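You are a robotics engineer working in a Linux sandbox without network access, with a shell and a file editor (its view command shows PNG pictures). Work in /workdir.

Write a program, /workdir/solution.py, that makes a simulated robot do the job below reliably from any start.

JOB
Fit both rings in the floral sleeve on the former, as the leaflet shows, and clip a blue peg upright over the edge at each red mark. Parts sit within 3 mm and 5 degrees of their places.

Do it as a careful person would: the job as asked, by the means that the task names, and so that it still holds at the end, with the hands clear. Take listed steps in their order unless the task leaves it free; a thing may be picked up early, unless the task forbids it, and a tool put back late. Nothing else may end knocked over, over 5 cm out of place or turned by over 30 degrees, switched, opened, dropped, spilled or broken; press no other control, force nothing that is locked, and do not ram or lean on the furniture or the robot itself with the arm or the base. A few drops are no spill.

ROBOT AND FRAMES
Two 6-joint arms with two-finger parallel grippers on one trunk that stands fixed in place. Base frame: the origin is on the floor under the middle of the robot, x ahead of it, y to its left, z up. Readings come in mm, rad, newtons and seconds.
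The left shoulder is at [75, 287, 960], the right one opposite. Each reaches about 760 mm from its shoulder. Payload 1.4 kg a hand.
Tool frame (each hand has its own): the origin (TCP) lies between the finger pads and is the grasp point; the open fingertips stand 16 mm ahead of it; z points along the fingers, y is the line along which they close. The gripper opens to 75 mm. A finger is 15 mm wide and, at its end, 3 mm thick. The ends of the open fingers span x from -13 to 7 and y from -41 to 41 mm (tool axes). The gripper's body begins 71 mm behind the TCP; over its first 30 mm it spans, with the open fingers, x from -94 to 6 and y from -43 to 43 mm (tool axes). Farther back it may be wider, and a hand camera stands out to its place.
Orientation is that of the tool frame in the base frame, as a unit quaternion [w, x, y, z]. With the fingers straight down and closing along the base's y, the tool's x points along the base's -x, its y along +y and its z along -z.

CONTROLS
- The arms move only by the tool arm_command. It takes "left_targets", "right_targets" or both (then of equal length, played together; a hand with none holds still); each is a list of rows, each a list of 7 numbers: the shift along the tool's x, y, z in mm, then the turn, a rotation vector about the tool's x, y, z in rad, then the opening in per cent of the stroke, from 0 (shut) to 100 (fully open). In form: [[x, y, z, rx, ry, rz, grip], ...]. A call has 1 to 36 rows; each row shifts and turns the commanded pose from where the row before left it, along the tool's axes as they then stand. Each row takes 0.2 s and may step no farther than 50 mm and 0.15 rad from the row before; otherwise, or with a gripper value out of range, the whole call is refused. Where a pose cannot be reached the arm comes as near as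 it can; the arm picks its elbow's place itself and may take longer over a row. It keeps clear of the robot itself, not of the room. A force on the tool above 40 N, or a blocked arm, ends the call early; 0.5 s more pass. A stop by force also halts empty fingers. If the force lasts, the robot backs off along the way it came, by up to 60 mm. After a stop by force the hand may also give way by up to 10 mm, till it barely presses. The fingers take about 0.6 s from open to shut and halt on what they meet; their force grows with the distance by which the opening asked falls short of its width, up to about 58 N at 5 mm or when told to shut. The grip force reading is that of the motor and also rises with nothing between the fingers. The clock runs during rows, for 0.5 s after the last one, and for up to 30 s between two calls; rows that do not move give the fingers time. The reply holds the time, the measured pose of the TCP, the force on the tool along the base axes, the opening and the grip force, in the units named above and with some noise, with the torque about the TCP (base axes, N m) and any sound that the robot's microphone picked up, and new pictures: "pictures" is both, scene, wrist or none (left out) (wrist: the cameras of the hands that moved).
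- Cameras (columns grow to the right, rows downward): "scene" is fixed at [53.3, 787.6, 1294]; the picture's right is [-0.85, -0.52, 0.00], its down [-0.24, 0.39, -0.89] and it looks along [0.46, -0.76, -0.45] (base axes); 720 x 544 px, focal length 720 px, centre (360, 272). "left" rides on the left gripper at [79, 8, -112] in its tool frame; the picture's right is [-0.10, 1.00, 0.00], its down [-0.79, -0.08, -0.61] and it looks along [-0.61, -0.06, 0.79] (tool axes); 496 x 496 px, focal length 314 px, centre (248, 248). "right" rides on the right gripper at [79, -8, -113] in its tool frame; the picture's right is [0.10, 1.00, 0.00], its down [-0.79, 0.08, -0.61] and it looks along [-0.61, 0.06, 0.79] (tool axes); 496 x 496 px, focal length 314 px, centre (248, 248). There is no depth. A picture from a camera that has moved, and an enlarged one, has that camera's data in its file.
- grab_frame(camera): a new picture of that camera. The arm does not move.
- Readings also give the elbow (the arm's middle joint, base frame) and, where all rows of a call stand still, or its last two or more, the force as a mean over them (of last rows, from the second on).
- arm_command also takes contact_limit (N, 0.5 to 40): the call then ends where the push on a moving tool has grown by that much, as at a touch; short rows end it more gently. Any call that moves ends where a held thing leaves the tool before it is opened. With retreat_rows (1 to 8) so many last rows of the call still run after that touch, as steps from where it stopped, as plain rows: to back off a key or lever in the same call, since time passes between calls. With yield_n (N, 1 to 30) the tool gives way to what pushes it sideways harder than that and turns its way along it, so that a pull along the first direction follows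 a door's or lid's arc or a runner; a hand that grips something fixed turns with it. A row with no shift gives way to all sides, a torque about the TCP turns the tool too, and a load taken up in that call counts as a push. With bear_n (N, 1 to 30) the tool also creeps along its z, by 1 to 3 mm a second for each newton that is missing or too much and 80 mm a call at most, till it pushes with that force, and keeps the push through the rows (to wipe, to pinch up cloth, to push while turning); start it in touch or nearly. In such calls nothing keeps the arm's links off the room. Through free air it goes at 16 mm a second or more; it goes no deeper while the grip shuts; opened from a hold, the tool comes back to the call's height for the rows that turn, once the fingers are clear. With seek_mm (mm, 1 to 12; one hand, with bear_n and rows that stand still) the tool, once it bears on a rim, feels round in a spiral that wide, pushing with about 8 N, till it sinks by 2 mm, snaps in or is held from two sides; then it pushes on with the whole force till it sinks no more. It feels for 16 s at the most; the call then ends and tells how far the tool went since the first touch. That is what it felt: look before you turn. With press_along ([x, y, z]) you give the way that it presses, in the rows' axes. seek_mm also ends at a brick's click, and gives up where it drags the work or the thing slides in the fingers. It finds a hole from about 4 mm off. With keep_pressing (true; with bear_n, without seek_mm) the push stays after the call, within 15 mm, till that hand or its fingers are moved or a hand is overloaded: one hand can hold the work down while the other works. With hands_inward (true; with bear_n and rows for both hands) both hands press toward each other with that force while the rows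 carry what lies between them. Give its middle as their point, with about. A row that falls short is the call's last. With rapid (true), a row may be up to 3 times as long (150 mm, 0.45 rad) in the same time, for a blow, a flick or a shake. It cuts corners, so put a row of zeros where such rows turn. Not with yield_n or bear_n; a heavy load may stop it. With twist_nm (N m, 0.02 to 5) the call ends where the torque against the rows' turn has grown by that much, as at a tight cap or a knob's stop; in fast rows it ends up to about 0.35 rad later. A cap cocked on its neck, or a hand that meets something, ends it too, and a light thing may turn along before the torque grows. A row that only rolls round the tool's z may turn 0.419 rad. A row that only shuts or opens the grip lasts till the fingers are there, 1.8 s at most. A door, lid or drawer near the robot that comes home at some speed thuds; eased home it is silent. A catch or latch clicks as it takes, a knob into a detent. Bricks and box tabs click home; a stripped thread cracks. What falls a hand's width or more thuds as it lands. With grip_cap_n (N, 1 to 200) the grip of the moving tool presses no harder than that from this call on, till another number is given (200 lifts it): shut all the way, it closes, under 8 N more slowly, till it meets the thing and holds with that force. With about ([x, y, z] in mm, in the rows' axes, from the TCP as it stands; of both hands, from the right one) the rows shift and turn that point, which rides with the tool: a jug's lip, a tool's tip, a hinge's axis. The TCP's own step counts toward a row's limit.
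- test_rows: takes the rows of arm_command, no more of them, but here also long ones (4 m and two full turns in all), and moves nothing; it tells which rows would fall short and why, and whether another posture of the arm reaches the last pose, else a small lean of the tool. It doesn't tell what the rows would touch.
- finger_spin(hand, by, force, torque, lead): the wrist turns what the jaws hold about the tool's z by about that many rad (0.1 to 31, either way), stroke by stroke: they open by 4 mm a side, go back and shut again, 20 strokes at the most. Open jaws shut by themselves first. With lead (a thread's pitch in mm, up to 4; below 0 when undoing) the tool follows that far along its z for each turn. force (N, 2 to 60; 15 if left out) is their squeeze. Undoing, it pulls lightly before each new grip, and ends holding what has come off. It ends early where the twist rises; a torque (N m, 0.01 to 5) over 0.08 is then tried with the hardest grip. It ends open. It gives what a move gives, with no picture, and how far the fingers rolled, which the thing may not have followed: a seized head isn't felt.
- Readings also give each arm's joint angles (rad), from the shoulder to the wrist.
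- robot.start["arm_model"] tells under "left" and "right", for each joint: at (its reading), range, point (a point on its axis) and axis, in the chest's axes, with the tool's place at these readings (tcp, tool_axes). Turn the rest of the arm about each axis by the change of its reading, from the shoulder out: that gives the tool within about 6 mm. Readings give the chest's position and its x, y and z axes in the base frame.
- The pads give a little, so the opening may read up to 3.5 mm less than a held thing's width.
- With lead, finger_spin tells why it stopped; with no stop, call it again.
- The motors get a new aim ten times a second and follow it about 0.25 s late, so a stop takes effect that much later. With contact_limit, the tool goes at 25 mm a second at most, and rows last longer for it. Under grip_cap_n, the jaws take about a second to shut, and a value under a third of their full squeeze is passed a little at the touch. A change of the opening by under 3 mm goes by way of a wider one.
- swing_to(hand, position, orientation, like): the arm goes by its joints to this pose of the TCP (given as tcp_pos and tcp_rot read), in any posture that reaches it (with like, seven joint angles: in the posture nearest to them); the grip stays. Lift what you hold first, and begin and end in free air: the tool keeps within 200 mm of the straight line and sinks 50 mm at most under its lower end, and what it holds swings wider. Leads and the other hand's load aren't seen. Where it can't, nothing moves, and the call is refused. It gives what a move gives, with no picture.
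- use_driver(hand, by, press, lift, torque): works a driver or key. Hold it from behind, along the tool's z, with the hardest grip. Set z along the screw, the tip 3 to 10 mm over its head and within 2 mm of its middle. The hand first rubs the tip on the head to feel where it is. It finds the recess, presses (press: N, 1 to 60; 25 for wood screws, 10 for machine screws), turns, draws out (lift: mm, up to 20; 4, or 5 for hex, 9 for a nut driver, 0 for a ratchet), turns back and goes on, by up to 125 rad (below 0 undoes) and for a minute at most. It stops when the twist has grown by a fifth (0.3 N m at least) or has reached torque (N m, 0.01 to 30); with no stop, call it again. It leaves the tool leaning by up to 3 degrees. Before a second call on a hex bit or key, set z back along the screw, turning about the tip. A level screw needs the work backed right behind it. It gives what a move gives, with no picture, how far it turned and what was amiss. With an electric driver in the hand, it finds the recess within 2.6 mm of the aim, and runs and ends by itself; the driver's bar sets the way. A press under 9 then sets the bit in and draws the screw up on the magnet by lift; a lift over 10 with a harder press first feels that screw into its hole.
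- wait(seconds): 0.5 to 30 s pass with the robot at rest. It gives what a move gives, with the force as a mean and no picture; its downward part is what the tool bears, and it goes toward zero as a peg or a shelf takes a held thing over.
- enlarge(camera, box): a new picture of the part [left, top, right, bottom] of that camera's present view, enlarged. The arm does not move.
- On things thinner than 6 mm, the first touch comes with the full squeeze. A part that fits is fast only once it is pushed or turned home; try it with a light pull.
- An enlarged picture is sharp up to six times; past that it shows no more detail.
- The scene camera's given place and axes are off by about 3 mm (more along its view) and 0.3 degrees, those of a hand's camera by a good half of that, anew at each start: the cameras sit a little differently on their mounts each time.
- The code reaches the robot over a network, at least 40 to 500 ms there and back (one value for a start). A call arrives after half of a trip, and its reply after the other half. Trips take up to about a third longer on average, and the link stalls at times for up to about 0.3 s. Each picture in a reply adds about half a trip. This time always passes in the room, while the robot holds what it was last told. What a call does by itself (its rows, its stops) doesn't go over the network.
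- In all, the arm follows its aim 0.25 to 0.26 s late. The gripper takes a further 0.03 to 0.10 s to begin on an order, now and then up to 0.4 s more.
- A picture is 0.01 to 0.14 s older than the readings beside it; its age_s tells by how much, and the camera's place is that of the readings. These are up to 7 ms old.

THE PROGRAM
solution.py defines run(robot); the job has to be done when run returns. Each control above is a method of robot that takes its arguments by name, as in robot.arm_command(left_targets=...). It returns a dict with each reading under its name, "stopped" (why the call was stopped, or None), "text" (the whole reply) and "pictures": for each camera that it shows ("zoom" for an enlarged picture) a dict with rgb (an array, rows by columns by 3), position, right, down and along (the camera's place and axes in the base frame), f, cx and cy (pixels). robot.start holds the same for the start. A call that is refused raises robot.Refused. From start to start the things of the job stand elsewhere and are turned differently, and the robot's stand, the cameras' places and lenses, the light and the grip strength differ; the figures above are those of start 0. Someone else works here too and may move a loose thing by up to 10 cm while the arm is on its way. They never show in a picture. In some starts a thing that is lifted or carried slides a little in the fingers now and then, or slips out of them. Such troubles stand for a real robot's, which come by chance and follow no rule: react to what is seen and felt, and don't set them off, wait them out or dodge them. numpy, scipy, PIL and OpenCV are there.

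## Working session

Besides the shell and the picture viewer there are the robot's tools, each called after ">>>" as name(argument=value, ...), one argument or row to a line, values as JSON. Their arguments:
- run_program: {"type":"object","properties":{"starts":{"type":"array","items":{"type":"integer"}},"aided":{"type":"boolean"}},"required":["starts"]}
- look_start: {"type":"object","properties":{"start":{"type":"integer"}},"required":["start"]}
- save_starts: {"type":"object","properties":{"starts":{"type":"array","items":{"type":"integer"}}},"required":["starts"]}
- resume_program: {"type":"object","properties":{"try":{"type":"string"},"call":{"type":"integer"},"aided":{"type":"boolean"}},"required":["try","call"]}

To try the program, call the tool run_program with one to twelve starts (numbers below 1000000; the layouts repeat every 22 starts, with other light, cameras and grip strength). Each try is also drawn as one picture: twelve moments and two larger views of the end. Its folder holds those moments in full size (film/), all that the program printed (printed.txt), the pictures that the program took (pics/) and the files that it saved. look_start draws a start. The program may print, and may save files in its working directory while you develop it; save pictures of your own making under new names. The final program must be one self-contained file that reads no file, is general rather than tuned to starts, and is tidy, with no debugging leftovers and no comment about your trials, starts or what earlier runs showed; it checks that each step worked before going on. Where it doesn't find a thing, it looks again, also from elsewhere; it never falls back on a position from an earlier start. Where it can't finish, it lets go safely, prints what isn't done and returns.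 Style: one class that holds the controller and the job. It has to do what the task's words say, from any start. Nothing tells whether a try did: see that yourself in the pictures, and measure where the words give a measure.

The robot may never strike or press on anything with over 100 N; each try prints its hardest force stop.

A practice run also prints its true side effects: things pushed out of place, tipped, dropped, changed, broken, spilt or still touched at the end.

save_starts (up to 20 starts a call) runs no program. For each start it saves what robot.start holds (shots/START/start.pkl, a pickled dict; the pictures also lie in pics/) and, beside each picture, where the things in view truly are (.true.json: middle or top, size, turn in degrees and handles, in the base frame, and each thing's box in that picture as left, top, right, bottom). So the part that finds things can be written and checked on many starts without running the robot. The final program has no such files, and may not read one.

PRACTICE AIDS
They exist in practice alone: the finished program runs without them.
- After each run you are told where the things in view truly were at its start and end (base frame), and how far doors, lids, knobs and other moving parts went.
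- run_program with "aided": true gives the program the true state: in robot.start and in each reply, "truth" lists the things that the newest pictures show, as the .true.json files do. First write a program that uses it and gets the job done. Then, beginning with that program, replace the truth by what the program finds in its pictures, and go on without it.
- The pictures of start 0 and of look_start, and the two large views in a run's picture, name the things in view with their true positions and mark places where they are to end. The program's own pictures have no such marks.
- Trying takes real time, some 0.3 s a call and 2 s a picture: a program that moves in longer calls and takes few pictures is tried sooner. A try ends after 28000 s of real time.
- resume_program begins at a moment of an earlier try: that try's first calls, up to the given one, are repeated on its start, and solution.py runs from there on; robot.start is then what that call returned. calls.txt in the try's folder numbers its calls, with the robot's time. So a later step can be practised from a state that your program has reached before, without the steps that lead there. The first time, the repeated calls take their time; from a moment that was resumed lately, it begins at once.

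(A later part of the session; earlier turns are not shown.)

```bash
cd /workdir && cat job.py
```

```text
    # ------------------------------------------------------------ finding things

    def furnish(self):
        """The kit as it is laid out on its board."""
        flat = doubt([0.3, 0.3, 0], [0, 0, 0.2])
        self.world = {'board': thing(board_solids(), np.eye(4)),
                      'former': thing(former_solids(), np.eye(4), doubt([0.5, 0.5, 0], [0, 0, 1]), flat),
                      'plain': thing(ring_solids(False), pose(PLAIN_REST), doubt([1, 1, 0], 0), flat),
                      'spoked': thing(ring_solids(True), pose(SPOKED_REST), doubt([1, 1, 0], [0, 0, 1]), flat)}
        self.world.update({slot: thing(peg_solids(PEG_ON_RAIL), racked_peg(slot)) for slot in range(9)})

    def board_from(self, hand, view):
        """Looks for the board in a picture, beginning at its row of blue pegs."""
        arm = self.arms[hand]
        eye = forward(arm.chain, arm.q)[0] @ arm.mount
        rack = np.mean(PEG_SLOTS, 0)
        for pixels in blue_patches(view):
            points = cast(view, eye, pixels, BOARD_HEIGHT + rack[2])
            along = np.linalg.eigh(np.cov(points[:, :2].T))[1][:, 1]
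            ends = np.percentile(points[:, :2] @ along, [1, 99])
            if not 150 < ends[1] - ends[0] < 450:
                continue
            middle = points.mean(0) + np.r_[along, 0] * (ends.mean() - points.mean(0)[:2] @ along)
            facing = wrap(bearing(along) + np.pi / 2, np.pi)
            for yaw in facing + np.array([0, -7, 7, 180]) * DEG:
                place = inv(pose(middle, yaw=yaw) @ pose(-rack)) @ eye
                lever = carry(place[:3, 3] - rack)
                camera = Rec(pose=place, doubt=lever @ doubt(12, 3) @ lever.T, screens=self.camera(hand).screens)
                result = fit(view, camera, list(self.world.values()))
                self.debug_look(hand, view, result)
                if found(result.things[0], 0.72, 200) and found(result.things[1], 0.8, 150):
                    yaw = yaw_of(eye @ inv(result.camera.pose))
                    self.board = pose(eye[:3, 3], yaw=yaw) @ pose(-result.camera.pose[:3, 3])
                    self.learn(hand, result.camera.pose @ inv(arm.mount), result.camera.pose[:3, 3], result.camera.doubt)
                    return True
        return False

    def register(self, hand):
        """Ties the second arm's readings to the board; its first picture may lie far from where it is expected."""
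        arm = self.arms[hand]
        for aside, distance in ((0, 480), (-15, 420), (15, 520)):
            self.go(hand, self.vantage(hand, np.array([-40, 0, 40.0]), aside * DEG, distance))
            view, camera = self.snap(hand), self.camera(hand)
            for pan, nod in sorted(product((0, -6, 6), (0, -6, 6)), key=np.linalg.norm):
                seed = moved(camera, camera.pose @ pose(axes=turn(np.array([nod, pan, 0]) * DEG)))
                result = self.match(hand, view, seed, self.world)
                self.debug_look(hand, view, result)
                if found(result.things['board'], 0.72, 150) and found(result.things['former'], 0.8, 200):
                    self.learn(hand, result.camera.pose @ inv(arm.mount), result.camera.pose[:3, 3], result.camera.doubt)
                    return view
        raise Trouble(f'the {hand} camera does not find the board')

    def survey(self):
        """Finds the board, and ties both arms to it."""
        def scan(hand, y, heading):
            place = pose([330, y, BOARD_HEIGHT + 280], tool_axes(heading * DEG, 15 * DEG))
            self.swing(hand, inverse(self.arms[hand].chain, place)[0])
            return self.snap(hand)

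        self.furnish()
        calibrated = self.calibrate_camera('left', scan('left', 330, 0))
        for y, heading in ((-300, 10), (-340, 25), (-380, -5), (-200, 25), (-200, -15)):
            view = scan('right', y, heading)
            self.calibrate_camera('right', view)
            if self.board_from('right', view):
                break
        else:
            raise Trouble('the board is not found')
        view = self.register('left')
        if not calibrated:
            self.calibrate_camera('left', view)
        self.world['sleeve'] = thing(sleeve_solids(), pose([0, 190, 0]), doubt([3, 3, 0], 0), doubt([0.3, 0.3, 0], 0))
        self.locate('left', 'sleeve')

    def sweep(self, hand, name, sight, radius):
        """Searches a picture for a thing that is not where it was, within that radius."""
        item = self.world[name]
        grid = np.array(list(product(np.arange(-radius, radius + 1, 45.0), repeat=2)))
        best = None
        for x, y in grid[np.argsort(np.linalg.norm(grid, axis=1))]:
            height, unsure = (0, doubt([18, 18, 0], 0)) if name == 'sleeve' else (9, doubt([18, 18, 6], [3, 3, 0]))
            place = item.pose[:3, 3] * [1, 1, 0] + [x, y, height]
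            if np.hypot(x, y) > radius + 15 or np.hypot(*place[:2]) < 90:
                continue
            for yaw in np.array([0, 40, 80] if name == 'spoked' else [0]) * DEG:
                seed = moved(item, pose(place, yaw=yaw_of(item.pose) + yaw), unsure + doubt(0, [0, 0, 10 * (name == 'spoked')]))
                trial = self.match(hand, sight.view, sight.camera, {name: seed})
                if found(trial.things[name], 0.7, 100) and (best is None or trial.score > best.score):
                    best = trial
            if best and best.things[name].share > 0.93:
                break
        if best:
            self.debug_look(hand, sight.view, best)
            self.world[name] = best.things[name]
        return best is not None

    def locate(self, hand, name):
        """Looks at a loose thing, and for it if it has been moved."""
        for aside, distance, radius in ((0, 400, 135), (20, 470, 180), (-20, 520, 270)):
            target = self.world[name].pose[:3, 3] * [1, 1, 0] + Z * 40
            self.go(hand, self.vantage(hand, target, aside * DEG, distance, 45 * DEG))
            sight = self.look(hand)
            if sight.good and (found(self.world[name], 0.85, 100) or self.sweep(hand, name, sight, radius)):
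                return
        raise Trouble(f'the {NAMES[name]} is not found')

    # ------------------------------------------------------------ picking up and setting down

    def take(self, hand, name, grasp, width):
        """Comes down on a thing from above, looks whether it is still there, and shuts the fingers on it."""
        arm = self.arms[hand]
        arm.grip = 100 * width / STROKE
        before = self.world[name].pose
        self.travel(hand, raised(grasp, 55))
        for height in (22, 0):
            self.look(hand)
            item = self.world[name]
            if not found(item, 0.62) or np.linalg.norm(item.pose[:3, 3] - before[:3, 3]) > 8:
                self.go(hand, self.lifted(hand, grasp, 130))
                raise Trouble(f'the {NAMES[name]} has moved')
            goal = raised(pose(item.pose[:3, 3] - before[:3, 3]) @ grasp, height)
            if height:
                self.go(hand, goal, pace=20)
        self.settle(hand, raised(goal, 18), spread([2, 1.5, 6], 2), CORNER, tool_axes(bearing(goal[:3, 1]) - np.pi / 2, 0))
        self.rise(hand, goal[2, 3] - self.tool(hand)[2, 3] + 1)
        self.settle(hand, goal, spread([2, 1.5, 1], 1.5), CORNER, tool_axes(bearing(goal[:3, 1]) - np.pi / 2, 0), tries=3)
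        self.set_grip(hand, 0)
        self.debug('grip', self.width(hand), self.readings[hand + '_finger_force'])
        tool = self.tool(hand)
        sideways = ((apply(tool, CORNER) - apply(goal, CORNER)) @ tool[:3, 1]) * tool[:3, 1]
        item = self.world.pop(name)
        arm.held, arm.load = name, reframed(moved(item, pose(sideways) @ item.pose), inv(tool))
        arm.load.slack = doubt(0.3, 0.3)
        self.unsure_hold(hand)

    def unsure_hold(self, hand, shift=1.0, turn_deg=3.0):
        """Allows for the held thing having slid or turned between the finger tips."""
        load = self.arms[hand].load
        lever = carry(load.pose[:3, 3] - CORNER)
        load.doubt = lever @ doubt(shift, turn_deg) @ lever.T

    def let_go(self, hand, width):
        arm = self.arms[hand]
        name, item = arm.held, self.carried(hand)
        self.set_grip(hand, width)
        self.world[name], arm.held, arm.load = item, None, None

    def holding(self, hand, place):
        """The tool's pose that puts a round thing that it holds upright there, without turning it round."""
        load = self.carried(hand)
        upright = turn(np.cross(load.pose[:3, 2], Z)) @ load.pose[:3, :3]
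        return pose(place, upright) @ inv(self.arms[hand].load.pose)

    def watch(self, hand, point, size, own=True):
        """Looks at what the hand holds with the other hand's camera and with its own."""
        load, sightings = self.arms[hand].held, []
        for eye in [hand] * own + [other(hand)]:
            self.look(eye, *((None, None) if eye == hand else (point, size)))
            sightings.append(found(self.arms[hand].load, 0.55))
        if not any(sightings):
            raise Trouble(f'the {NAMES.get(load, "peg")} is not in the fingers')

    def rim_plan(self, hand, name, radius, height, depth, lowest, steepest):
        """A pinch on a round thing's edge, and the heading with which it can be brought down on the former."""
        facing = bearing(-self.shoulder(hand))
        tilts = np.arange(30, 80, 2) * DEG
        options = [(next((t for t in tilts if self.reach(hand, rim_pinch(radius, lowest + height, depth, h, -1, t)) > 22), 9), h)
                   for h in facing - np.array([35, 30, 25, 20]) * DEG]
        need, heading = min(options)
        place = self.world[name].pose
        best = None
        for tilt in np.arange(min(need, steepest), steepest + 1e-3, 3 * DEG):
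            for aside in np.array([0, -12, 12, -24, 24, -36, -48, -60]) * DEG:
                toward = bearing(place[:3, 3] - self.shoulder(hand)) - yaw_of(place)
                grasp = place @ rim_pinch(radius, height, depth, toward - 12 * DEG + aside, -1, tilt)
                if self.reach(hand, grasp, raised(grasp, 55)) > 9:
                    room = min(self.clearance(hand, grasp, 22, name), 6)
                    if best is None or room > best[0] + 0.5:
                        best = room, grasp, tilt
            if best and best[0] >= 6:
                break
        if best is None or best[0] < 0.5:
            raise Trouble(f'the {NAMES[name]} cannot be reached')
        self.debug('plan', name, need / DEG, heading / DEG, best[0], best[2] / DEG)
        return best[1], heading

    def lower_round(self, hand, heading, height):
        """Carries the held ring or sleeve over the former's posts and down round them to that height."""
        arm = self.arms[hand]

        def stage(z, pitch):
            tool = self.holding(hand, self.world['former'].pose[:3, 3] + Z * z)
            tool = about(self.world['former'].pose[:3, 3], Z * wrap(heading + np.pi / 2 - bearing(tool[:3, 1]))) @ tool
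            return self.leaned(hand, tool, apply(tool, arm.load.pose[:3, 3]))

        above = POST_TOP + 35
        start = self.carried(hand).pose[:3, 3]
        self.rise(hand, 25)
        self.go(hand, self.leaned(hand, raised(self.tool(hand), above - start[2] - 25), start + Z * above), stage(above, 0))
        self.unsure_hold(hand, 1.5, 5)
        self.watch(hand, np.array([0, 0, 150.0]), 420)
        self.go(hand, stage(above - 15, 0), stage(100, 0), stage(height + 12, 0), pace=25)
        for attempt in range(5):
            self.watch(hand, np.array([0, 0, 60.0]), 260, own=attempt == 0)
            goal = stage(height, 0)
            error = offset(goal @ arm.load.pose, self.carried(hand).pose)
            self.debug('lower', error[:3], error[3:] / DEG)
            if np.hypot(*error[:2]) < 1.3 and abs(error[2]) < 2 and np.hypot(*error[3:5]) < 1 * DEG:
                break
            self.settle(hand, goal, spread([0.7, 0.7, 1.2], [0.6, 0.6, 3]), arm.load.pose[:3, 3])

    # ------------------------------------------------------------ the rings and the sleeve

    def on_former(self, name, height):
        """How far a thing lies from its place on the former, and how far it leans."""
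        place = self.world[name].pose
        error = place[:3, 3] - self.world['former'].pose[:3, 3] - Z * height
        self.debug('placed', name, error, lean_of(place) / DEG, self.world[name].seen, self.world[name].share)
        return np.hypot(*error[:2]), error[2], lean_of(place)

    def fit_plain_ring(self):
        self.go('right', self.vantage('right', Z * 80, 28 * DEG, 420))
        self.look('right')
        self.locate('left', 'plain')
        grasp, heading = self.rim_plan('left', 'plain', RING, 0, 5, STEP_TOP + 7, 58 * DEG)
        self.take('left', 'plain', grasp, 22)
        self.lower_round('left', heading, STEP_TOP + 7.5)
        self.let_go('left', 9)
        self.go('left', self.leaned('left', raised(self.tool('left'), 140), self.tool('left')[:3, 3] + Z * 140), pace=30)
        self.world['plain'] = moved(self.world['plain'], raised(self.world['former'].pose, LEDGE + WIRE + 1), doubt([1, 1, 2], [1.5, 1.5, 0]))
        self.look('right', Z * 30, 220)
        self.on_former('plain', LEDGE + WIRE)

    def fit_sleeve(self):
        self.locate('left', 'sleeve')
        grasp, heading = self.rim_plan('left', 'sleeve', SLEEVE - 0.3, SLEEVE_HEIGHT, 8, LEDGE + 10, 72 * DEG)
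        self.take('left', 'sleeve', grasp, 16)
        self.lower_round('left', heading, LEDGE + 9)
        self.rise('left', LEDGE - 3 - self.carried('left').pose[2, 3], pace=4)
        self.watch('left', Z * 70, 260, own=False)
        self.let_go('left', 12)
        self.rise('left', 25)
        self.world['sleeve'].doubt = doubt([1, 1, 1], [1, 1, 0])
        self.look('right', Z * 70, 260)
        self.on_former('sleeve', LEDGE)
        del self.world['plain']
        self.world['sleeve'].slack = doubt([0.4, 0.4, 0.1], [0.1, 0.1, 0])

    def fit_spoked_ring(self):
        hand = 'right'
        arm = self.arms[hand]
        self.go('left', self.vantage('left', Z * RIM, -8 * DEG, 400, 36 * DEG))
        self.look('left')
        self.locate(hand, 'spoked')
        rest, seat = self.world['spoked'].pose, raised(self.world['former'].pose, SEAT)
        seat = seat @ pose(yaw=120 * DEG * round((yaw_of(rest) - yaw_of(seat)) / (120 * DEG)))
        facing = bearing(-self.shoulder(hand)) - yaw_of(seat)
        holds = (pinch(Z * 3.0, facing + aside * DEG, tilt * DEG) for tilt in range(25, 63) for aside in (-5, 0, -10, -15))
        hold = next((h for h in holds if self.reach(hand, rest @ h, raised(seat @ h, 10)) > 9
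                     and self.clearance(hand, rest @ h, 54, 'spoked') > 1), None)
        if hold is None:
            raise Trouble('the spoked ring cannot be brought to the former')
        self.debug('hold', np.arccos(-hold[2, 2]) / DEG, self.clearance(hand, rest @ hold, 54, 'spoked'))
        self.take(hand, 'spoked', rest @ hold, 54)

        def stage(z):
            middle = (self.world['former'].pose[:3, 3] + apply(self.world['sleeve'].pose, Z * SLEEVE_HEIGHT)) / 2
            place = pose([*middle[:2], SEAT + z], seat[:3, :3])
            return self.leaned(hand, place @ inv(arm.load.pose), place[:3, 3])

        self.rise(hand, 25)
        self.go(hand, raised(self.tool(hand), SEAT + 25 - rest[2, 3]), stage(45), stage(24))
        self.unsure_hold(hand, 1.5, 3)
        for attempt in range(5):
            self.watch(hand, Z * RIM, 220, own=attempt == 0)
            error = offset(stage(12) @ arm.load.pose, self.carried(hand).pose)
            self.debug('lower', error[:3], error[3:] / DEG)
            if np.hypot(*error[:2]) < 1.2 and abs(error[2]) < 3 and np.linalg.norm(error[3:]) < 1.5 * DEG:
                break
            self.settle(hand, stage(12), spread([0.7, 0.7, 2], 0.8), arm.load.pose[:3, 3])
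        self.rise(hand, SEAT - 4 - self.carried(hand).pose[2, 3], pace=4)
        self.watch(hand, Z * RIM, 220, own=False)
        self.let_go(hand, 52)
        self.rise(hand, 30)
        self.world['spoked'].doubt = doubt(1, 1)
        self.world['sleeve'].doubt = doubt([1, 1, 0.5], [0.5, 0.5, 0])
        self.look('left', Z * RIM, 220)
        self.on_former('spoked', SEAT)
        self.on_former('sleeve', LEDGE)
        ring = self.world['spoked']
        thirds = round((yaw_of(self.world['former'].pose) - yaw_of(ring.pose)) / (120 * DEG))
        ring.pose, ring.slack = ring.pose @ pose(yaw=120 * DEG * thirds), doubt(0.3, 0.3)
```

```bash
cd /workdir && cat kit.py arm.py dev.py m2.py build.py
```

```text
from arm import *
from itertools import product

# ---------------------------------------------------------------- the kit
# The board's frame lies on its top face, in the middle of the former's nest. Lengths are in mm.

RING = 71.5                      # radius of both rings, to the middle of the wire
SLEEVE, SLEEVE_HEIGHT = 75.0, 110.0
LEDGE, STEP_TOP, POST_TOP = 22.0, 30.0, 135.2
RIM = LEDGE + SLEEVE_HEIGHT
HUB, HUB_TOP = 20.0, 12.5
MARKS = (20 + 40 * np.arange(9)) * DEG
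PLAIN_REST, SPOKED_REST = np.array([-105, 345, 15.5]), np.array([-5, -240, 15.5])
PEG_SLOTS = [np.array([-175.2, -136.0 - 31 * k, 57.0]) for k in range(9)]
PEG_JAW, PEG_HANDLE = 40.0, 33.0               # from the pivot to either end
PEG_ON_RAIL, PEG_OPEN = 9.7 * DEG, 14.7 * DEG  # angles between its halves
PEG_RISE = 25.0                                # from the clipped edge up to the pivot
RAIL_END = -400.0                              # the last place for a peg along the rail
POST_WIDTH = 17.5
SEAT = 130.4                                   # height of the spoked ring's wire in the notches
CORNER = np.array([6.5, 0, 16.0])              # the lowest point of leaning fingers, in the tool's frame


def board_solids():
    solids = [block([-55, 0, -6], [320, 860, 12], pitch=10), block([-177.3, -260, 16], [4.2, 300, 32], pitch=8)]
    solids += [block([94, 0, 3], [10, 39.6, 6], pose(yaw=k * np.pi / 2)) for k in range(4)]
    for side in (-1, 1):
        solids += [block([x, y + 35 * side, 6.8], [159.6, 7.8, 13.6], pitch=6) for x, y, _ in (PLAIN_REST, SPOKED_REST)]
        solids.append(block([-177.8, -260 + 154 * side, 20], [19.6, 7.6, 40], pitch=3))
    return solids


def former_solids():
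    solids = [drum(0, LEDGE - 1.2, 87.9), drum(LEDGE, STEP_TOP, 69, 66.2)]
    for k in range(3):
        place = pose(yaw=k * 120 * DEG)
        solids.append(block([42, 0, 76.5], [9.4, POST_WIDTH, 93], place))
        for side in (-1, 1):
            horn = [(0, 123), (0, 128), (7.1, POST_TOP), (8.75, POST_TOP), (8.75, 123)]
            solids.append(hull(apply(place, [[x, side * y, z] for y, z in horn for x in (37.3, 46.7)]), pitch=3))
    return solids


def ring_solids(spoked):
    """A ring about the middle of its wire; the spoked one has a hub and red marks."""
    angles = np.arange(0, 360, 2.5) * DEG
    if not spoked:
        return [wire(RING * spoke(angles), spoke(angles + np.pi / 2))]
    angles = angles[np.abs(wrap(angles - MARKS[0], 40 * DEG)) > 5.5 * DEG]
    solids = [wire(RING * spoke(angles), spoke(angles + np.pi / 2)), drum(-1.5, HUB_TOP, HUB, pitch=3)]
    for side in (-1, 1):
        solids.append(paint(RING * spoke(MARKS + side * 4.3 * DEG), side * spoke(MARKS + np.pi / 2)))
    radii = np.arange(23, 69, 3.0)[:, None]
    solids += [wire(radii * way, 0 * radii + way) for way in spoke(np.arange(3) * 120 * DEG)]
    return solids


def sleeve_solids():
    """The sleeve about the middle of its lower edge."""
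    return [drum(0, SLEEVE_HEIGHT, SLEEVE - 0.2, hollow=True, pitch=3)]


def peg_solids(gape, place=np.eye(4)):
    """A peg about its pivot: z up along the line between its halves, x across them."""
    half = [(0.2, 5 - PEG_JAW), (3.1, 0.4 - PEG_JAW), (4.7, 0.4 - PEG_JAW), (6, 3 - PEG_JAW), (6, PEG_HANDLE),
            (4.2, PEG_HANDLE), (0.2, 0)]
    corners = np.array([[x, y, z] for x, z in half for y in (-4.5, 4.5)]) @ turn(Y * -gape / 2).T
    return [hull(apply(place, corners * [side, 1, 1]), BLUE, 3.0, creases=False) for side in (-1, 1)]


def racked_peg(slot):
    return pose(PEG_SLOTS[slot], turn(Y * PEG_ON_RAIL / 2))


def hand_body(width, mount):
    """The fingers, the gripper, the wrist and the camera on its stalk as solids, in the tool's frame."""
    stalk = np.array([[-44, 0, -123], apply(mount, -12.5 * Z)])[:, None] + list(product((0,), (-6, 6), (-6, 6)))
    solids = [block((-44, 0, -86), (100, 86, 30), pitch=10), block((-44, 0, -170), (76, 76, 140), pitch=15),
              block(-12.5 * Z, (25, 25, 25), mount, pitch=8), hull(stalk.reshape(-1, 3), pitch=15)]
    tip = list(product((6.5, -10), (0, 4), (16,)))
    neck = list(product((6.5, -31), (0, 8), (-10,)))
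    root = list(product((12, -66), (0, 22), (-58,))) + list(product((6,), (0, 22), (-71,)))
    for side in (-1, 1):
        for part in (tip + neck, neck + root):
            solids.append(hull((np.array(part) + Y * width / 2) * [1, side, 1], pitch=10))
    return solids


def hand_solids(width):
    """What a hand hides from a camera, in the tool's frame."""
    solids = [block([-42, 0, -82], [106, 130, 62], drawn=False), block([-44, 0, -200], [70, 70, 180], drawn=False)]
    tip = [(4.5, -1, 16.5), (-9, -1, 16.5), (4.5, 5.5, 16.5), (-9, 5.5, 16.5)]
    neck = [(6.5, -1, -10), (-31, -1, -10), (6.5, 8.5, -10), (-31, 8.5, -10)]
    root = [(13, -1, -58), (-66, -1, -58), (13, 23, -58), (-66, 23, -58)]
    for side in (-1, 1):
        for part in (tip + neck, neck + root):
            solids.append(hull([[x, side * (width / 2 + y), z] for x, y, z in part], drawn=False))
    return solids


def finger_contours(width):
    """The fingers' outline as their own camera sees it, in the tool's frame."""
    pieces = [((-9.8, 0.6, 13.4), (-22.8, 0.85, -1.6), -Y), ((-22.8, 0.85, -1.6), (-45, 1.65, -31.8), -Y),
              ((3.2, 5.1, 13.4), (5.2, 7.1, -7.6), Y), ((6.2, 7.7, -13.6), (10.2, 17, -46.6), Y),
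              ((3.2, -0.2, 14.9), (-8.8, 0.4, 14.9), Z - Y)]
    return [contour((a + Y * width / 2) * mirror, (b + Y * width / 2) * mirror, out * mirror, DARK)
            for a, b, out in pieces for mirror in ([1, 1, 1], [1, -1, 1])]


def pinch(point, heading, tilt):
    """The tool's pose with the fingers' lowest corner at the point."""
    return pose(point, tool_axes(heading, tilt)) @ pose(-CORNER)


def rim_pinch(radius, height, depth, heading, side, tilt):
    """A pinch across a round edge, that deep; side 1 has the edge's middle on the right, -1 on the left."""
    ahead = depth * (1 / np.tan(max(84 * DEG - tilt, 0.2)) - 1 / np.tan(max(tilt, 0.5))) / 2
    point = radius * spoke(heading + side * np.pi / 2) + ahead * spoke(heading) + Z * (height - depth)
    return pinch(point, heading, tilt)


def peg_pinch(heading, tilt):
    """A pinch on a peg's handles, so high that the fingers pass over the next peg on the rail."""
    return pinch(Z * np.clip(34.5 - 26.5 / np.tan(tilt), 19, 23), heading, tilt)


def post_pinch(angle, tilt):
    """A pinch on the sides of the post at that bearing, with the fingers clear of the spoked ring."""
    radius = 31 + 13 * np.cos(tilt)
    return pinch(radius * spoke(angle) + Z * (RIM - min(14, (68 - radius) / np.tan(tilt) - 5.5)), angle + np.pi, tilt)
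from vis import *

JOINTS = [0, 1, 3, 4, 5, 6]


def tool_axes(heading, tilt, roll=0.0):
    """Fingers leaning by tilt from straight down toward heading, closing level when roll is zero."""
    return turn(Z * heading) @ turn(Y * (np.pi - tilt)) @ turn(Z * roll)


def make_chain(start, hand):
    model = start['arm_model'][hand]
    chest = pose(start['chest position'], Rotation.from_matrix(np.array(start['chest axes']).T).as_matrix())
    tool = pose(model['tcp'], Rotation.from_matrix(np.array(model['tool_axes']).T).as_matrix())
    chain = Rec(at=np.array(model['at'])[JOINTS], limits=np.array(model['range'])[JOINTS], tool=chest @ tool,
                points=apply(chest, np.array(model['point'])[JOINTS]),
                axes=unit(np.array(model['axis'])[JOINTS]) @ chest[:3, :3].T)
    return chain


def forward(chain, q):
    """The tool's pose and its Jacobian at these joint angles."""
    moved, points, axes = np.eye(4), [], []
    for point, axis, angle in zip(chain.points, chain.axes, q - chain.at):
        points.append(moved[:3, :3] @ point + moved[:3, 3])
        axes.append(moved[:3, :3] @ axis)
        spin = turn(axis * angle)
        moved = moved @ pose(point - spin @ point, spin)
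    tool = moved @ chain.tool
    return tool, np.r_[np.cross(axes, tool[:3, 3] - np.array(points)).T, np.transpose(axes)]


def arm_shape(chain, tool, lengths=None):
    """Joint angles, up to each joint's sign and zero, that put the tool there, and the reach to spare."""
    wrist = apply(tool, chain.wrist)
    heading = np.arctan2(*(wrist - chain.points[0])[1::-1])
    out, side = spoke(heading), spoke(heading + np.pi / 2)
    z = tool[:3, 2]
    pitch, swing = np.arctan2(z[2], z @ out), np.arcsin(np.clip(z @ side, -1, 1))
    hinge = np.cos(pitch) * Z - np.sin(pitch) * out
    roll = np.arctan2(tool[:3, 1] @ hinge, -tool[:3, 0] @ hinge)
    upper, fore, link, shoulder = chain.lengths
    x = (wrist - chain.points[0]) @ out - shoulder - link * np.cos(pitch)
    y = wrist[2] - chain.points[1][2] - link * np.sin(pitch)
    span = np.hypot(x, y)
    rise = np.arctan2(y, x) + np.arccos(np.clip((upper ** 2 + span ** 2 - fore ** 2) / (2 * upper * span), -1, 1))
    fall = np.arctan2(y - upper * np.sin(rise), x - upper * np.cos(rise))
    return np.array([heading, rise, fall - rise, wrap(pitch - fall), swing, roll]), upper + fore - span


def calibrate_chain(chain):
    p, a = chain.points, chain.axes
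    wrist = p[4] + a[4] * ((p[5] - p[4]) @ a[4])
    chain.wrist = apply(inv(chain.tool), wrist)
    chain.lengths = [np.linalg.norm(v) for v in (p[2] - p[1], p[3] - p[2], wrist - p[3], (p[1] - p[0])[:2])]
    shape = arm_shape(chain, chain.tool)[0]
    chain.signs = np.sign(arm_shape(chain, forward(chain, chain.at + 0.02)[0])[0] - shape)
    chain.zero = chain.at - chain.signs * shape
    return chain


def inverse(chain, tool):
    """Joint angles for the pose, the reach to spare (mm) and the least room to a joint limit (rad)."""
    shape, spare = arm_shape(chain, tool)
    q = chain.zero + chain.signs * shape
    return q, spare, np.minimum(q - chain.limits[:, 0], chain.limits[:, 1] - q).min()
import pickle, base64, zlib, time as _time, traceback
from PIL import Image as _Image
np.set_printoptions(precision=2, suppress=True, linewidth=220)
_n=[0]
_log=open('log.txt','w',buffering=1)
def _debug(self,*a):
    print(f'[{self.robot.count} t{self.readings.get("time_s",0):.0f}]',*[round(float(x),2) if isinstance(x,(float,np.floating)) else x for x in a],file=_log)
Job.debug=_debug
_last=[None,None]
def _debug_look(self, hand, view, result, load=None):
    if load is None or _last[0] is not view:
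        _n[0]+=1; _last[0]=view; _last[1]=view.rgb.copy()
    im=_last[1]
    if result.edges is not None:
        for p,h in zip(result.edges.pixel.round().astype(int),result.edges.hit): im[p[1],p[0]]=((0,255,0) if load is None else (255,255,0)) if h else (255,0,255)
    _Image.fromarray(im[::-1,::-1]).save(f'L{_n[0]:03d}_{hand[0]}.jpg',quality=90,subsampling=0)
    items=result.things.items() if isinstance(result.things,dict) else zip(self.world,result.things)
    e=offset(result.camera.pose@inv(self.arms[hand].mount),self.tool(hand)) if load is None else offset(result.things['load'].pose,load.pose)
    self.debug(f'  L{_n[0]}{hand[0]} sc{result.score:.2f} {e[:3].round(1)}{(e[3:]/DEG).round(1)}',' '.join(f'{k}:{t.seen}/{t.share:.2f}' for k,t in items if t.seen and (isinstance(k,str) or t.doubt.any())))
Job.debug_look=_debug_look
Job.verbose=False
def _debug_settle(self,hand,error,change,done):
    if self.verbose: self.debug('    s',error.round(1),(change*1000).round(1),(done*1000).round(1))
Job.debug_settle=_debug_settle
Job.debug_settled=lambda self,hand,n,e: self.debug('   settled',n,e[:3].round(1),(e[3:]/DEG).round(1))
def skeleton(j,hand,q):
    ch=j.arms[hand].chain; m=np.eye(4); pts=[]
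    for p,ax,an in zip(ch.points,ch.axes,q-ch.at):
        pts.append(apply(m,p)); m=m@about(p,ax*an)
    T=j.truly(hand,j.posture(hand,q)); pts=apply(inv(j.board),pts)
    wrist=apply(T,ch.wrist)
    sp=[(p,45) for p in np.linspace(pts[2],pts[3],8)]+[(p,50) for p in np.linspace(pts[3],wrist,3)]+[(p,45) for p in np.linspace(wrist,apply(T,[-44,0,-110]),4)]
    sp+=[(apply(T,c),r) for c,r in (((-44,0,-86),62),((-22,0,-40),45),((0,0,0),24),((86,0,-122),22))]
    return np.array([np.r_[p,r] for p,r in sp])
def arm_gap(j,hand,q):
    a,b=skeleton(j,hand,q),skeleton(j,other(hand),j.arms[other(hand)].q)
    return (np.linalg.norm(a[:,None,:3]-b[:,:3],axis=2)-a[:,3:]-b[:,3]).min()
Job.checks=False
def _debug_go(self,hand,qs):
    if not self.checks or len(qs)<2: return
    ch=self.arms[hand].chain
    p=np.array([inverse(ch,forward(ch,q)[0])[1:] for q in qs]).min(0)
    who=' '.join(f.name for f in traceback.extract_stack()[-5:-2])
    if p[0]<3 or p[1]<0.02: self.debug('UNREACH',hand,p.round(2),who)
    if self.world and self.arms[hand].sightings:
        c=[self.clearance(hand,self.truly(hand,self.posture(hand,q)),max(self.width(hand),self.arms[hand].grip*0.75)) for q in qs]
        if min(c)<10: self.debug('NEAR',hand,np.round(c).astype(int).tolist(),who)
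        g=min(arm_gap(self,hand,q) for q in qs)
        if g<45: self.debug('ARMS',hand,round(g),who)
Job.debug_go=_debug_go
_sends=open('sends.txt','w',buffering=1)
def _debug_send(self,hand,n):
    a=self.arms[hand]; print(self.robot.count,int(hand=='right'),n,self.readings['time_s'],*a.aim.round(5),*a.q.round(5),*self.readings[hand+'_contact_force'],*self.readings[hand+'_ft_torque'],file=_sends)
Job.debug_send=_debug_send
class Counted:
    def __init__(s,robot,count=0): s._r=robot; s.count=count; s.start=robot.start; s.Refused=robot.Refused; s.truth={}
    def __getattr__(s,n):
        f=getattr(s._r,n)
        def g(*a,**k):
            s.count+=1
            return f(*a,**k)
        return g
def save(j,tag):
    d=dict(vars(j)); r=d.pop('robot'); d['readings']={k:v for k,v in d['readings'].items() if k not in('pictures','truth')}
    for a in j.arms.values(): a.lens=Rec(f=a.lens.f,centre=a.lens.centre,size=a.lens.size); a.bodies={}
    open(f'state_{r.count}_{tag}.pkl','wb').write(pickle.dumps((r.count,d))); j.debug('=== saved',tag)
def restore(robot,blob):
    count,d=pickle.loads(zlib.decompress(base64.b64decode(blob)))
    j=Job.__new__(Job); vars(j).update(d); j.robot=Counted(robot,count)
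    return j
def begin(robot):
    return restore(robot,STATE) if STATE else Job(Counted(robot))
def run(robot):
    j=begin(robot)
    def steps():
        for step in ('survey','fit_plain_ring','fit_sleeve','fit_spoked_ring'):
            yield getattr(j,step),
        yield from j.peg_steps()
    for step,*args in steps():
        j.debug('#####',step.__name__,*args)
        step(*args); save(j,step.__name__)
import sys,re,base64,zlib
# usage: build.py main.py [state.pkl|-] [out]
files=['vis.py','arm.py','kit.py','core.py','job.py','pegs.py','dev.py',sys.argv[1]]
parts=[open(f).read() for f in files]
out=parts[0]
for f,p in zip(files[1:],parts[1:]):
    p=re.sub(r'^from (vis|arm|kit|core|job) import \*\n','',p,flags=re.M)
    out+=p if f in('job.py','pegs.py') else '\n\n'+p.lstrip('\n')
out+='\nSTATE=%r\n'%(base64.b64encode(zlib.compress(open(sys.argv[2],'rb').read())).decode() if len(sys.argv)>2 and sys.argv[2]!='-' else '')
open(sys.argv[3] if len(sys.argv)>3 else 'solution.py','w').write(out)
```

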